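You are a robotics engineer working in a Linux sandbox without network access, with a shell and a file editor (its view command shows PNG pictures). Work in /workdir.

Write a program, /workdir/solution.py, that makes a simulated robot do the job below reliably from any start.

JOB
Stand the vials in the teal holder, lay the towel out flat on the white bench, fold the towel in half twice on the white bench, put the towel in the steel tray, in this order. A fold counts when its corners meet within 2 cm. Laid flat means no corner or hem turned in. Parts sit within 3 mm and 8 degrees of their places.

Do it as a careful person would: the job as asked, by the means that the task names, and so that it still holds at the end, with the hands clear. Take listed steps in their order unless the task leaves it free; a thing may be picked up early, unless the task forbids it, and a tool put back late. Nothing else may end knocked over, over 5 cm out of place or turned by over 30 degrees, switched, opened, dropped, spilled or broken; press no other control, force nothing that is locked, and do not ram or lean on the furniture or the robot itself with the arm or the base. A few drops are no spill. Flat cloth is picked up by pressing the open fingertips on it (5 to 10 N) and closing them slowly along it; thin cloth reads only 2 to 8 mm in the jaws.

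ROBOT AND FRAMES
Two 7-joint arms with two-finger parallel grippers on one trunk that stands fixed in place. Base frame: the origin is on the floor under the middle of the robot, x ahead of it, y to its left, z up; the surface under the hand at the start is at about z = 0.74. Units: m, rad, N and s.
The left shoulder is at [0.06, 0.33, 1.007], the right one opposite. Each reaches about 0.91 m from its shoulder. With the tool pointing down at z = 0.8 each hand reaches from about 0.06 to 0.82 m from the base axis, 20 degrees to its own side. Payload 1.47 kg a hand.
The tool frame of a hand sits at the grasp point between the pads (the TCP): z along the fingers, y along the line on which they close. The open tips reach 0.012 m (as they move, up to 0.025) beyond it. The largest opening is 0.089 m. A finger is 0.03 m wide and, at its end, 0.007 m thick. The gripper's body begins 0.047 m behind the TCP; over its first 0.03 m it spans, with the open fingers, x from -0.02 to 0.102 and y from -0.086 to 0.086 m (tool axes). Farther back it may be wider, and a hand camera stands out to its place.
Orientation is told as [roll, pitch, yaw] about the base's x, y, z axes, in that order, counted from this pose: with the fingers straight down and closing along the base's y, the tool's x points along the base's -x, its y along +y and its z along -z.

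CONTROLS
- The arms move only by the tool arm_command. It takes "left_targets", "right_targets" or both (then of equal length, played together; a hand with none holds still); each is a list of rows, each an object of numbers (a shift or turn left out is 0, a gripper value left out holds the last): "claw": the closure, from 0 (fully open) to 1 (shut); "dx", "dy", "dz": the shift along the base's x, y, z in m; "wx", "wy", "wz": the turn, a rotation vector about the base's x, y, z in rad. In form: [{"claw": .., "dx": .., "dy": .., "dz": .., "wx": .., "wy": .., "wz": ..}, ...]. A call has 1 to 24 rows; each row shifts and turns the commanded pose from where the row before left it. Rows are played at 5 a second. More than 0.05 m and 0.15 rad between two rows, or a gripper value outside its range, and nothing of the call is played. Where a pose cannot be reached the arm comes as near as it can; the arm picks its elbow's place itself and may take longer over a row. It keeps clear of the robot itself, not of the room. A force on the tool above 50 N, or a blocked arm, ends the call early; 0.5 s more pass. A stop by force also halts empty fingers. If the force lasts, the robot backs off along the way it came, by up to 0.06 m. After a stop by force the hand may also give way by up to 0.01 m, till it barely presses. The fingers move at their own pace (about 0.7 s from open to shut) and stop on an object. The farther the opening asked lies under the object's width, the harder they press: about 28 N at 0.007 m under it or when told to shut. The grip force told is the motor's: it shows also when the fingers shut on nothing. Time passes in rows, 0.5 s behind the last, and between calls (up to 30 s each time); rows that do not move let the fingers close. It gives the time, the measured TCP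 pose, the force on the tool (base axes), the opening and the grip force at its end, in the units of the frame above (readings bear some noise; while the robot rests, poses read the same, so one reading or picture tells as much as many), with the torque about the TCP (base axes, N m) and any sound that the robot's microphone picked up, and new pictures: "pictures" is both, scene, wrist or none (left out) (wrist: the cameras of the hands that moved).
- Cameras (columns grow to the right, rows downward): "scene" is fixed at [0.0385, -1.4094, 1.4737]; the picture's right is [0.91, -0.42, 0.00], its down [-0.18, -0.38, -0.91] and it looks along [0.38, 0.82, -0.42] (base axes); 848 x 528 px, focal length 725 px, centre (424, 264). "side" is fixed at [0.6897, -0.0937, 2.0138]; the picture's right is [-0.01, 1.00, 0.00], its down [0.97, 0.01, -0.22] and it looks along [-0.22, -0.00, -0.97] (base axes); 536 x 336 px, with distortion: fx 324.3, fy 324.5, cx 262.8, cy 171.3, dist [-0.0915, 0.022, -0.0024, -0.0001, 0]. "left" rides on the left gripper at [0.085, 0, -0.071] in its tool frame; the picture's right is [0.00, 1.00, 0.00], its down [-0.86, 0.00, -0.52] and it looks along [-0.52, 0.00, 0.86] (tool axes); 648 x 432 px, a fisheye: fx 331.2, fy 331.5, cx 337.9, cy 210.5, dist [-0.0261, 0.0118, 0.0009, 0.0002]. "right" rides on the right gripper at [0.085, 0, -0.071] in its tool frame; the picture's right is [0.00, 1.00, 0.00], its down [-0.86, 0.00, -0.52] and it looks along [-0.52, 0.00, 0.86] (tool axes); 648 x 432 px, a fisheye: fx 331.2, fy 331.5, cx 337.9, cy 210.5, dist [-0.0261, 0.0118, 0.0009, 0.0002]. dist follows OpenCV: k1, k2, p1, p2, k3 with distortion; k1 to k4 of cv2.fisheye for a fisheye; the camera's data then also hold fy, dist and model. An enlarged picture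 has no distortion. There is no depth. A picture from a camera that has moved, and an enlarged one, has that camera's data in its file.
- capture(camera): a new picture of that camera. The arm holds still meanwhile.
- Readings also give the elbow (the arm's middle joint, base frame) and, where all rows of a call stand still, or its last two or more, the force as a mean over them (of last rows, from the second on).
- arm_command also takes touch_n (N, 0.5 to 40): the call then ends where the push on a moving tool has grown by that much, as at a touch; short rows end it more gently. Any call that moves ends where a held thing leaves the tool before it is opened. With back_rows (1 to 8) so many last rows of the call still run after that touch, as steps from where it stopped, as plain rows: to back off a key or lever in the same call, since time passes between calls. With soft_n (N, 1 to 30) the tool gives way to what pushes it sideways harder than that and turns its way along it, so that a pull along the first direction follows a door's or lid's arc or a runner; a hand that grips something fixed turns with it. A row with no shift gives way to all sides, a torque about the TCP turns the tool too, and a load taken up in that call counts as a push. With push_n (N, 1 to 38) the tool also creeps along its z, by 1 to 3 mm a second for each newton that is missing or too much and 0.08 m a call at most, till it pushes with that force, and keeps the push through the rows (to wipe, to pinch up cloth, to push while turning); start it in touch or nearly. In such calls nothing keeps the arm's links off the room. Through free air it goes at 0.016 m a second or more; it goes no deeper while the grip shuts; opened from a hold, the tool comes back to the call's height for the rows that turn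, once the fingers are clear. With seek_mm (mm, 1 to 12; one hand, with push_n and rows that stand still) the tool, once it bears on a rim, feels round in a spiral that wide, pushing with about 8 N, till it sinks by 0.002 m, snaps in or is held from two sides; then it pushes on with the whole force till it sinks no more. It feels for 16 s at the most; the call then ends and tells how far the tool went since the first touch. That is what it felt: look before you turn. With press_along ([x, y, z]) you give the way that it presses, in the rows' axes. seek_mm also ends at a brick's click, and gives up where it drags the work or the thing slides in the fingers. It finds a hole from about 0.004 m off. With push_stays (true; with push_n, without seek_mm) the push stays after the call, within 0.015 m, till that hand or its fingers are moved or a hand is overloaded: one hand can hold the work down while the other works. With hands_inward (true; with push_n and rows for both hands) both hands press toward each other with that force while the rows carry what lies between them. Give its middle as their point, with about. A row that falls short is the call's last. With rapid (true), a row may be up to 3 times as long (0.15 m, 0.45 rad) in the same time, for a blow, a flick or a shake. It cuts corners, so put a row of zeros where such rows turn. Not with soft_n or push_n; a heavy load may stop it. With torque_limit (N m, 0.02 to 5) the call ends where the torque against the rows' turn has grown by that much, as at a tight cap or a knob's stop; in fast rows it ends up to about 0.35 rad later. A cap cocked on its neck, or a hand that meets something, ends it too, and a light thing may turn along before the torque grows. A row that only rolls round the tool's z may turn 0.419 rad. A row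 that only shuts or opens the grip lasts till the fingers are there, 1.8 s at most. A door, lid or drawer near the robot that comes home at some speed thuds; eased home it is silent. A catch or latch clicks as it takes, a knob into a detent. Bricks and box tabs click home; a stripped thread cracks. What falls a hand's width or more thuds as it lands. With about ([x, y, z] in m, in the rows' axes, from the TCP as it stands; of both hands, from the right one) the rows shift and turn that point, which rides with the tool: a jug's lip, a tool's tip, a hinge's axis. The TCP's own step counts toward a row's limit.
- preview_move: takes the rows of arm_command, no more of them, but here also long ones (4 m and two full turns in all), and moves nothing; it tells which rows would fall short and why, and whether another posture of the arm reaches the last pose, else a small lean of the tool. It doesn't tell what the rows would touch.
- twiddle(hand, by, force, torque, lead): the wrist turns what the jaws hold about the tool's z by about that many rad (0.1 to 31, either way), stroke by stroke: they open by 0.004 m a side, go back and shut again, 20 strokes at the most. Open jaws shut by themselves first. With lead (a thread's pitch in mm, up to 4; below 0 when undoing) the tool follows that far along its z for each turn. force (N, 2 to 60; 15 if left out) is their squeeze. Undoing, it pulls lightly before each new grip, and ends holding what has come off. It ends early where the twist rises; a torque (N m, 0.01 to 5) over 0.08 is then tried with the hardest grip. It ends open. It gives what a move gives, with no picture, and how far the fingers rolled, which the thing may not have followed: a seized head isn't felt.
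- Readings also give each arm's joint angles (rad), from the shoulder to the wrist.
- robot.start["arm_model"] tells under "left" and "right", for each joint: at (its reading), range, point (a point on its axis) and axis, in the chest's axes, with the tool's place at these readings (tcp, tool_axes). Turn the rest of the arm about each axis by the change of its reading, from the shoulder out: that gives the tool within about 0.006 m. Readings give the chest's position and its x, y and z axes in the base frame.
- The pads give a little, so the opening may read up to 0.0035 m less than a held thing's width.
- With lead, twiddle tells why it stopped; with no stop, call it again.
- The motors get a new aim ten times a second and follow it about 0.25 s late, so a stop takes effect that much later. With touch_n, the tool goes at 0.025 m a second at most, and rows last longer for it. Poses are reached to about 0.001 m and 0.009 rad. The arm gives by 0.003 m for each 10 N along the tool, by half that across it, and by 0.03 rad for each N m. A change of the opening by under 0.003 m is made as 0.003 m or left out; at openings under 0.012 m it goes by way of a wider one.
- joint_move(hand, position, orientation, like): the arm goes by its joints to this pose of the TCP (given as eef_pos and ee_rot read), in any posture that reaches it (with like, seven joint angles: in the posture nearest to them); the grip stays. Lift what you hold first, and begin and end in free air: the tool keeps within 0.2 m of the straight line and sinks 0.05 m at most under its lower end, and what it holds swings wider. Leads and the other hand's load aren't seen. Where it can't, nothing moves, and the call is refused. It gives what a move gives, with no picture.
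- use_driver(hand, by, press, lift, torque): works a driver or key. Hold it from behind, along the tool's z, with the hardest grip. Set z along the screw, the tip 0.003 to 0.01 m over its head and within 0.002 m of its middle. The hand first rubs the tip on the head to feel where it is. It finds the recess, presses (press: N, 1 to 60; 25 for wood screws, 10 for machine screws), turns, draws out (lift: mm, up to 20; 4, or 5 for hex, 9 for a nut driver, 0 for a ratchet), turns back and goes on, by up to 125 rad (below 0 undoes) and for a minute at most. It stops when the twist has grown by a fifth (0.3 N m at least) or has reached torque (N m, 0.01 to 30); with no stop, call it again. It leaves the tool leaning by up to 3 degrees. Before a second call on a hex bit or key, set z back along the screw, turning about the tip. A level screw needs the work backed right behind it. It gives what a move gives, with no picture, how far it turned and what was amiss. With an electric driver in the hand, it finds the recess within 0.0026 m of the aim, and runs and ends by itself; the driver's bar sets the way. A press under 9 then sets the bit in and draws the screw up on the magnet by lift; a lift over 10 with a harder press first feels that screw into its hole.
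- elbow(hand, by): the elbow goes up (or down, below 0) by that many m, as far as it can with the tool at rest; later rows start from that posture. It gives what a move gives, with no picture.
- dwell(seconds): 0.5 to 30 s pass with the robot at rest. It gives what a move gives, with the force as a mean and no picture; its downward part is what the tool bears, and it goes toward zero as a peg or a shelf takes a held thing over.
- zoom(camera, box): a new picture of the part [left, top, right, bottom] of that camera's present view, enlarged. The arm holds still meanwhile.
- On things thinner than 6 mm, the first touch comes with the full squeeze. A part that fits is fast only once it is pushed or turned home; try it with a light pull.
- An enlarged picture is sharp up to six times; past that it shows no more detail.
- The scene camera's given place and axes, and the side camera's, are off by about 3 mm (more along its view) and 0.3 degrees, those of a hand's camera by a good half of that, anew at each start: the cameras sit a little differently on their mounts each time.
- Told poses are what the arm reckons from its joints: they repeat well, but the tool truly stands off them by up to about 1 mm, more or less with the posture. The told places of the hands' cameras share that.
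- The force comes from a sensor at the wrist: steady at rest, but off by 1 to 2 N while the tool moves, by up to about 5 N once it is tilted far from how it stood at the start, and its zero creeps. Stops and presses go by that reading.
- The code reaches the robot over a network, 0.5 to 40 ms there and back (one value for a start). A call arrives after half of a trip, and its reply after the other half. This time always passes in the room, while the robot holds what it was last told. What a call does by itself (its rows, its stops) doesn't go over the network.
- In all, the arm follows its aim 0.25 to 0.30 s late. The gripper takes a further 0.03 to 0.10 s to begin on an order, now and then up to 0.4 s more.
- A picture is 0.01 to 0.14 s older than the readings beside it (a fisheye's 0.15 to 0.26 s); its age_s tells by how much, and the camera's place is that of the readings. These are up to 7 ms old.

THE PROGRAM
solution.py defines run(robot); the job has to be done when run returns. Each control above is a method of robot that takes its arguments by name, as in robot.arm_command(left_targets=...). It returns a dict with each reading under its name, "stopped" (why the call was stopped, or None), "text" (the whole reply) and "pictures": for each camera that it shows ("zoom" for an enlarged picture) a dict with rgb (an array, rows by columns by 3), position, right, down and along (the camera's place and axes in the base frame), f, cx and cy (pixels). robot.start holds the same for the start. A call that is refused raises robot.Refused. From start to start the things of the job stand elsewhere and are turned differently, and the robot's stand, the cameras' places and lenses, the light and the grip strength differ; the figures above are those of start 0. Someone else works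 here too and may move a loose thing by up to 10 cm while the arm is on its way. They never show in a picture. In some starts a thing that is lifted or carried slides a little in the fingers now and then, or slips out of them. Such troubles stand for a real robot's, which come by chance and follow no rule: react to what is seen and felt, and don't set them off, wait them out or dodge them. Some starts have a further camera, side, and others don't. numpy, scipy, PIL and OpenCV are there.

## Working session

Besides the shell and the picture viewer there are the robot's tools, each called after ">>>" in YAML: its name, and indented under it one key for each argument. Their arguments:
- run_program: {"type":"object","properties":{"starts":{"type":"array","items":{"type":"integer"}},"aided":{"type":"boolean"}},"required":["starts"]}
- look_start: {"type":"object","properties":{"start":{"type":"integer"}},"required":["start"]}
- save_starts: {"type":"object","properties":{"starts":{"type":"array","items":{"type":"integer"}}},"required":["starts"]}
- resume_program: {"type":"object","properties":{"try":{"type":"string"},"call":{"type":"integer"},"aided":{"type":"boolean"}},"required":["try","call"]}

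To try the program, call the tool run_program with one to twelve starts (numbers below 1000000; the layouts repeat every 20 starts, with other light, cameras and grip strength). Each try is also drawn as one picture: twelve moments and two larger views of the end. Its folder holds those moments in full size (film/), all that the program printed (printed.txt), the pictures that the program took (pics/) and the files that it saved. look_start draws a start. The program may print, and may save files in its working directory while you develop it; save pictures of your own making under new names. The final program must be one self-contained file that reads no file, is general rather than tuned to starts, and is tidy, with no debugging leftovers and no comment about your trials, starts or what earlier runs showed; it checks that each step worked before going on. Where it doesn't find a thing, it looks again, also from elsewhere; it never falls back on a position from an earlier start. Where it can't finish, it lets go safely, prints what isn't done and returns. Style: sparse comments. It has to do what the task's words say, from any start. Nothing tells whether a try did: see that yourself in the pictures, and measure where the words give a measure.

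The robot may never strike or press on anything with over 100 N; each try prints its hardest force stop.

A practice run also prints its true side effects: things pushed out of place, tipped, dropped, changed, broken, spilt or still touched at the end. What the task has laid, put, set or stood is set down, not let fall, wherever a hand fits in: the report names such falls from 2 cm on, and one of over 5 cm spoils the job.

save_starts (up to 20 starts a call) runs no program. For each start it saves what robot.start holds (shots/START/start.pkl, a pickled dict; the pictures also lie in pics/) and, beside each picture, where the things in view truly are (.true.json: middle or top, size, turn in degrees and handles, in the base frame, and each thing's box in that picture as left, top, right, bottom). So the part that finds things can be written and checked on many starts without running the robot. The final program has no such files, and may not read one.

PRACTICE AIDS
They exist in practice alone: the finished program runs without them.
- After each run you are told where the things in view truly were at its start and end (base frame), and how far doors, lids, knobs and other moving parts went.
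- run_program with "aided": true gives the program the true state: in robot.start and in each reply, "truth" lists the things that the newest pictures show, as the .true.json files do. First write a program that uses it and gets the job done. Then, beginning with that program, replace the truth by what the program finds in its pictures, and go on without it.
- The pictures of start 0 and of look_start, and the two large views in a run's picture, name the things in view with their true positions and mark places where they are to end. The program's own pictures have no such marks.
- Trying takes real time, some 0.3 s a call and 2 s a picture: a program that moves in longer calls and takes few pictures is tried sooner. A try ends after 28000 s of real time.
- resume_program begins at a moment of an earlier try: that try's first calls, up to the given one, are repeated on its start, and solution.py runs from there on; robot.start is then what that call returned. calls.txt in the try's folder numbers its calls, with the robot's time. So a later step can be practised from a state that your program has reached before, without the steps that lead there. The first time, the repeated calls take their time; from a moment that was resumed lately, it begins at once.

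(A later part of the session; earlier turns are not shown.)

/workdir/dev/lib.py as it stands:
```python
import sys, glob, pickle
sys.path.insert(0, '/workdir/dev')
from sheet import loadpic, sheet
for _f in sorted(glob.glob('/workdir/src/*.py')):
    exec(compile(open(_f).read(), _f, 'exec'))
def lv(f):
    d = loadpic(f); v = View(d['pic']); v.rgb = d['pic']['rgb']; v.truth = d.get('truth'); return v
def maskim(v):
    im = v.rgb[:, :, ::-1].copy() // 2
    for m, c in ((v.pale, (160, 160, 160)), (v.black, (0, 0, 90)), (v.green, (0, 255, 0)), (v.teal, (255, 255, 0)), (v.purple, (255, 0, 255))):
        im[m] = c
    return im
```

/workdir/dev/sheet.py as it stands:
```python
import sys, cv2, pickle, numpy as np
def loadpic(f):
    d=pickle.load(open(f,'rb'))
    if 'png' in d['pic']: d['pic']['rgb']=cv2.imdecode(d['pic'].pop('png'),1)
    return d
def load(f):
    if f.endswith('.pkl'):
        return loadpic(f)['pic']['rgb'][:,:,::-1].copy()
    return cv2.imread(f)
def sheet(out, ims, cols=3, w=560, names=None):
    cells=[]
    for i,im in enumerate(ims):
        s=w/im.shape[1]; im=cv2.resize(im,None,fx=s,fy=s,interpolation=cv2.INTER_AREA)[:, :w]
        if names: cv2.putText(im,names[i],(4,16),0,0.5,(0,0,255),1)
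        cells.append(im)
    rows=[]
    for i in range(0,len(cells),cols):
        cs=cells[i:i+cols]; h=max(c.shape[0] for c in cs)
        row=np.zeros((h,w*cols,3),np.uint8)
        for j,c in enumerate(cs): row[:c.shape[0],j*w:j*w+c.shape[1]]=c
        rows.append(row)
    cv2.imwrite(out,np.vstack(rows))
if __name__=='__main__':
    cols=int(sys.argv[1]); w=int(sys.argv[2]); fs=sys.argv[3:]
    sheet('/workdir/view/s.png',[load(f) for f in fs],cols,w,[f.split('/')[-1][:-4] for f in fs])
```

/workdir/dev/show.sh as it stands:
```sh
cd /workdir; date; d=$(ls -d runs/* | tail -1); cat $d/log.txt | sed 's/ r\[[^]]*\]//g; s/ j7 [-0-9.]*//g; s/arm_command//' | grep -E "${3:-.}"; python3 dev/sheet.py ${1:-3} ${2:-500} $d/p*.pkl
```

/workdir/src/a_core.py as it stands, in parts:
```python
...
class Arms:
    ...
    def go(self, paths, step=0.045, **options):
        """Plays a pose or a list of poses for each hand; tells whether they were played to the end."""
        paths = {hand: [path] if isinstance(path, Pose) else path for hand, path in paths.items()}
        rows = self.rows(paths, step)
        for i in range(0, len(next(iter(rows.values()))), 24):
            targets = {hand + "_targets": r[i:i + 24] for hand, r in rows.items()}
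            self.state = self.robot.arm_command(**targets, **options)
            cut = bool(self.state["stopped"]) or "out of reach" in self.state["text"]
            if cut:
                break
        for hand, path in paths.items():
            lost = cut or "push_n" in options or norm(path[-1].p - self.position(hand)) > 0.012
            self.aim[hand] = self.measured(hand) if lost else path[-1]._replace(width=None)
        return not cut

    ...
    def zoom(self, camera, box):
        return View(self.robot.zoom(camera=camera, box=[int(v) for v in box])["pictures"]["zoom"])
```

```bash
cd /workdir; cat runs/016_start0/log.txt | sed 's/ r\[[^]]*\]//g; s/ j7 [-0-9.]*//g; s/arm_command//; s/\[\[0.*//' | cut -c1-420 | head -40; python3 dev/sheet.py 6 320 runs/016_*/p*zoom.pkl; python3 - <<'EOF'
exec(open('/workdir/dev/lib.py').read())
for f in sorted(glob.glob('runs/016_*/p*zoom.pkl')):
    d = loadpic(f)
    print(f, [(t['centre'], t['tilt'], t['foot_top_z']) for t in d['truth'] if 'vial' in t['name'] and t['centre'][2] > 0.79], [t['top'] for t in d['truth'] if t['name']=='tray'], d['pic']['position'])
EOF
```

```text
1  2s t=1.8 L n6 [0.2999,0.2203,1.1403] F[0.1,0.1,-0.1] w0.0888 R n6 [0.2996,-0.2205,1.1394] F[0.0,0.4,-0.6] w0.0888 
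2 capture 2s {'camera': 'left'} 
3 capture 2s {'camera': 'right'} 
4  3s t=4.7 L n10 [0.3804,0.6199,1.1409] F[-0.1,-0.5,0.6] w0.0888 
5 joint_move 4s t=7.7 L n0 [0.3797,0.6203,1.1402] F[-0.4,-0.3,0.5] w0.0888 R n0 [0.2999,-0.2201,1.1396] F[-0.3,0.0,-0.3] w0.0888 {'hand': 'left','position': [0.38,0.62,1.1400000000000001],'orientation': [0.0,0.15000000000000036,1.0362574289814281],'like': [-0.7362574289814281,0.0,0.0,1.449,0.0,2.021,-2.8415926535897933]}
6  5s t=11.2 R n15 [0.2591,0.1516,0.8787] F[0.2,0.3,-0.3] w0.0355 
7 capture 2s {'camera': 'right'} 
8  2s t=12.7 R n4 [0.2628,0.1508,0.8113] F[-0.2,0.4,-0.2] w0.0355 
9  1s t=13.8 R n1 [0.2629,0.1503,0.8108] F[-0.6,0.4,0.0] w0.0144 
10  3s t=15.2 R n4 [0.2631,0.1506,0.8592] F[0.1,0.2,-0.2] w0.0144 
11  7s t=19.9 R n20 [0.2819,-0.4804,0.8589] F[0.1,0.4,0.0] w0.0144 
12 capture 3s {'camera': 'right'} 
13 zoom 2s {'camera': 'right','box': [238,140,438,340]} 
14  2s t=21.1 R n2 [0.2849,-0.4613,0.8453] F[-0.2,0.0,-0.5] w0.0144 
15  3s t=23.1 R n11 [0.2844,-0.4607,0.8277] F[-0.3,0.1,-0.2] w0.0144 {'touch_n': 4.0} !! stopped in row 8 (right hand): the force on the tool changed by as much as was asked; the commanded pose now lies on the row's line,as far along as the tool got
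16  38s t=41.7 R n2 [0.289,-0.4635,0.8099] F[1.0,2.3,2.5] w0.0144 {'push_n': 6.0,'seek_mm': 5.0,'press_along': [0,0,-1]} !! the right tool went since the first touch: [0.0044,-0.0029,-0.0005]
17  3s t=43.4 R n4 [0.2884,-0.464,0.8689] F[0.0,-0.1,-0.4] w0.0355 
18  4s t=46.5 L n12 [0.3006,0.2183,1.1402] F[0.0,0.0,0.3] w0.0888 R n12 [0.2993,-0.2201,1.1394] F[-0.2,0.1,-0.3] w0.0888 
19 capture 2s {'camera': 'left'} 
20 capture 2s {'camera': 'right'} 
21  3s t=49.4 L n10 [0.3801,0.6194,1.1403] F[0.0,0.0,0.2] w0.0888 
22  5s t=52.9 R n15 [0.2604,0.1944,0.8782] F[0.1,0.3,-0.3] w0.0355 
23 capture 2s {'camera': 'right'} 
24  2s t=54.3 R n4 [0.2617,0.1936,0.811] F[-0.1,0.1,-0.2] w0.0355 
25  2s t=55.5 R n1 [0.2617,0.1936,0.811] F[-0.1,0.0,-0.2] w0.0144 
26  3s t=56.8 R n4 [0.2623,0.1928,0.8592] F[0.0,0.5,-0.2] w0.0144 
27  8s t=61.4 R n20 [0.2864,-0.4392,0.8592] F[-0.1,0.3,-0.2] w0.0144 
28 capture 2s {'camera': 'right'} 
29 zoom 2s {'camera': 'right','box': [238,140,438,340]} 
30  2s t=62.6 R n2 [0.2879,-0.4207,0.8448] F[-0.2,0.3,-0.3] w0.0144 
31  4s t=64.6 R n11 [0.2888,-0.4205,0.8287] F[0.3,0.1,-0.1] w0.0144 {'touch_n': 4.0} !! stopped in row 8 (right hand): the force on the tool changed by as much as was asked; the commanded pose now lies on the row's line,as far along as the tool got
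32  41s t=83.2 R n2 [0.2934,-0.423,0.8106] F[2.0,3.2,5.0] w0.0144 {'push_n': 6.0,'seek_mm': 5.0,'press_along': [0,0,-1]} !! the right tool went since the first touch: [0.0045,-0.0025,-0.0001]
33  3s t=84.9 R n4 [0.2916,-0.4236,0.869] F[0.2,0.1,-0.1] w0.0355 
34  3s t=87.9 L n12 [0.2997,0.2193,1.1395] F[-0.1,0.1,0.2] w0.0888 R n12 [0.2984,-0.2201,1.1397] F[0.0,0.1,-0.2] w0.0883 
35 capture 2s {'camera': 'left'} 
36 capture 2s {'camera': 'right'} 
37  3s t=90.7 L n10 [0.3802,0.6198,1.1406] F[-0.1,0.0,0.2] w0.0888 
38  5s t=94.2 R n15 [0.2582,0.2368,0.8779] F[0.3,0.1,-0.2] w0.0355 
39 capture 2s {'camera': 'right'} 
40  2s t=95.6 R n4 [0.2595,0.2383,0.8106] F[0.0,-0.1,0.2] w0.0355 
runs/016_start0/p013_zoom.pkl [([0.282, -0.481, 0.823], 0, [0.793, 0.853])] [[0.427, -0.415, 0.744]] [ 0.282  -0.3959  0.9299]
runs/016_start0/p029_zoom.pkl [([0.286, -0.438, 0.822], 1, [0.792, 0.852])] [[0.432, -0.417, 0.744]] [ 0.2871 -0.3542  0.9293]
runs/016_start0/p045_zoom.pkl [([0.286, -0.396, 0.822], 0, [0.792, 0.852])] [[0.437, -0.419, 0.744]] [ 0.2874 -0.3132  0.9292]
runs/016_start1/p013_zoom.pkl [([0.286, -0.381, 0.822], 0, [0.792, 0.852])] [[0.427, -0.315, 0.744]] [ 0.2857 -0.2955  0.9298]
runs/016_start1/p029_zoom.pkl [([0.29, -0.338, 0.825], 0, [0.795, 0.855])] [[0.434, -0.314, 0.744]] [ 0.2908 -0.2528  0.9315]
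runs/016_start1/p046_zoom.pkl [([0.291, -0.29, 0.821], 1, [0.791, 0.851])] [[0.433, -0.314, 0.744]] [ 0.291  -0.2058  0.9292]
runs/016_start19/p014_zoom.pkl [([0.335, -0.331, 0.822], 1, [0.792, 0.853])] [[0.477, -0.265, 0.744]] [ 0.3344 -0.2461  0.9298]
runs/016_start19/p031_zoom.pkl [([0.334, -0.287, 0.824], 1, [0.794, 0.855])] [[0.477, -0.265, 0.744]] [ 0.3343 -0.203   0.933 ]
runs/016_start19/p049_zoom.pkl [([0.337, -0.242, 0.824], 0, [0.794, 0.854])] [[0.477, -0.265, 0.744]] [ 0.3373 -0.1572  0.9296]
runs/016_start2/p013_zoom.pkl [([0.283, -0.381, 0.822], 1, [0.792, 0.852])] [[0.427, -0.315, 0.744]] [ 0.2834 -0.2955  0.93  ]
runs/016_start2/p028_zoom.pkl [([0.283, -0.335, 0.823], 0, [0.793, 0.853])] [[0.427, -0.315, 0.744]] [ 0.2853 -0.2503  0.93  ]
runs/016_start2/p046_zoom.pkl [([0.282, -0.292, 0.823], 1, [0.793, 0.853])] [[0.427, -0.317, 0.744]] [ 0.2814 -0.2052  0.9286]
```

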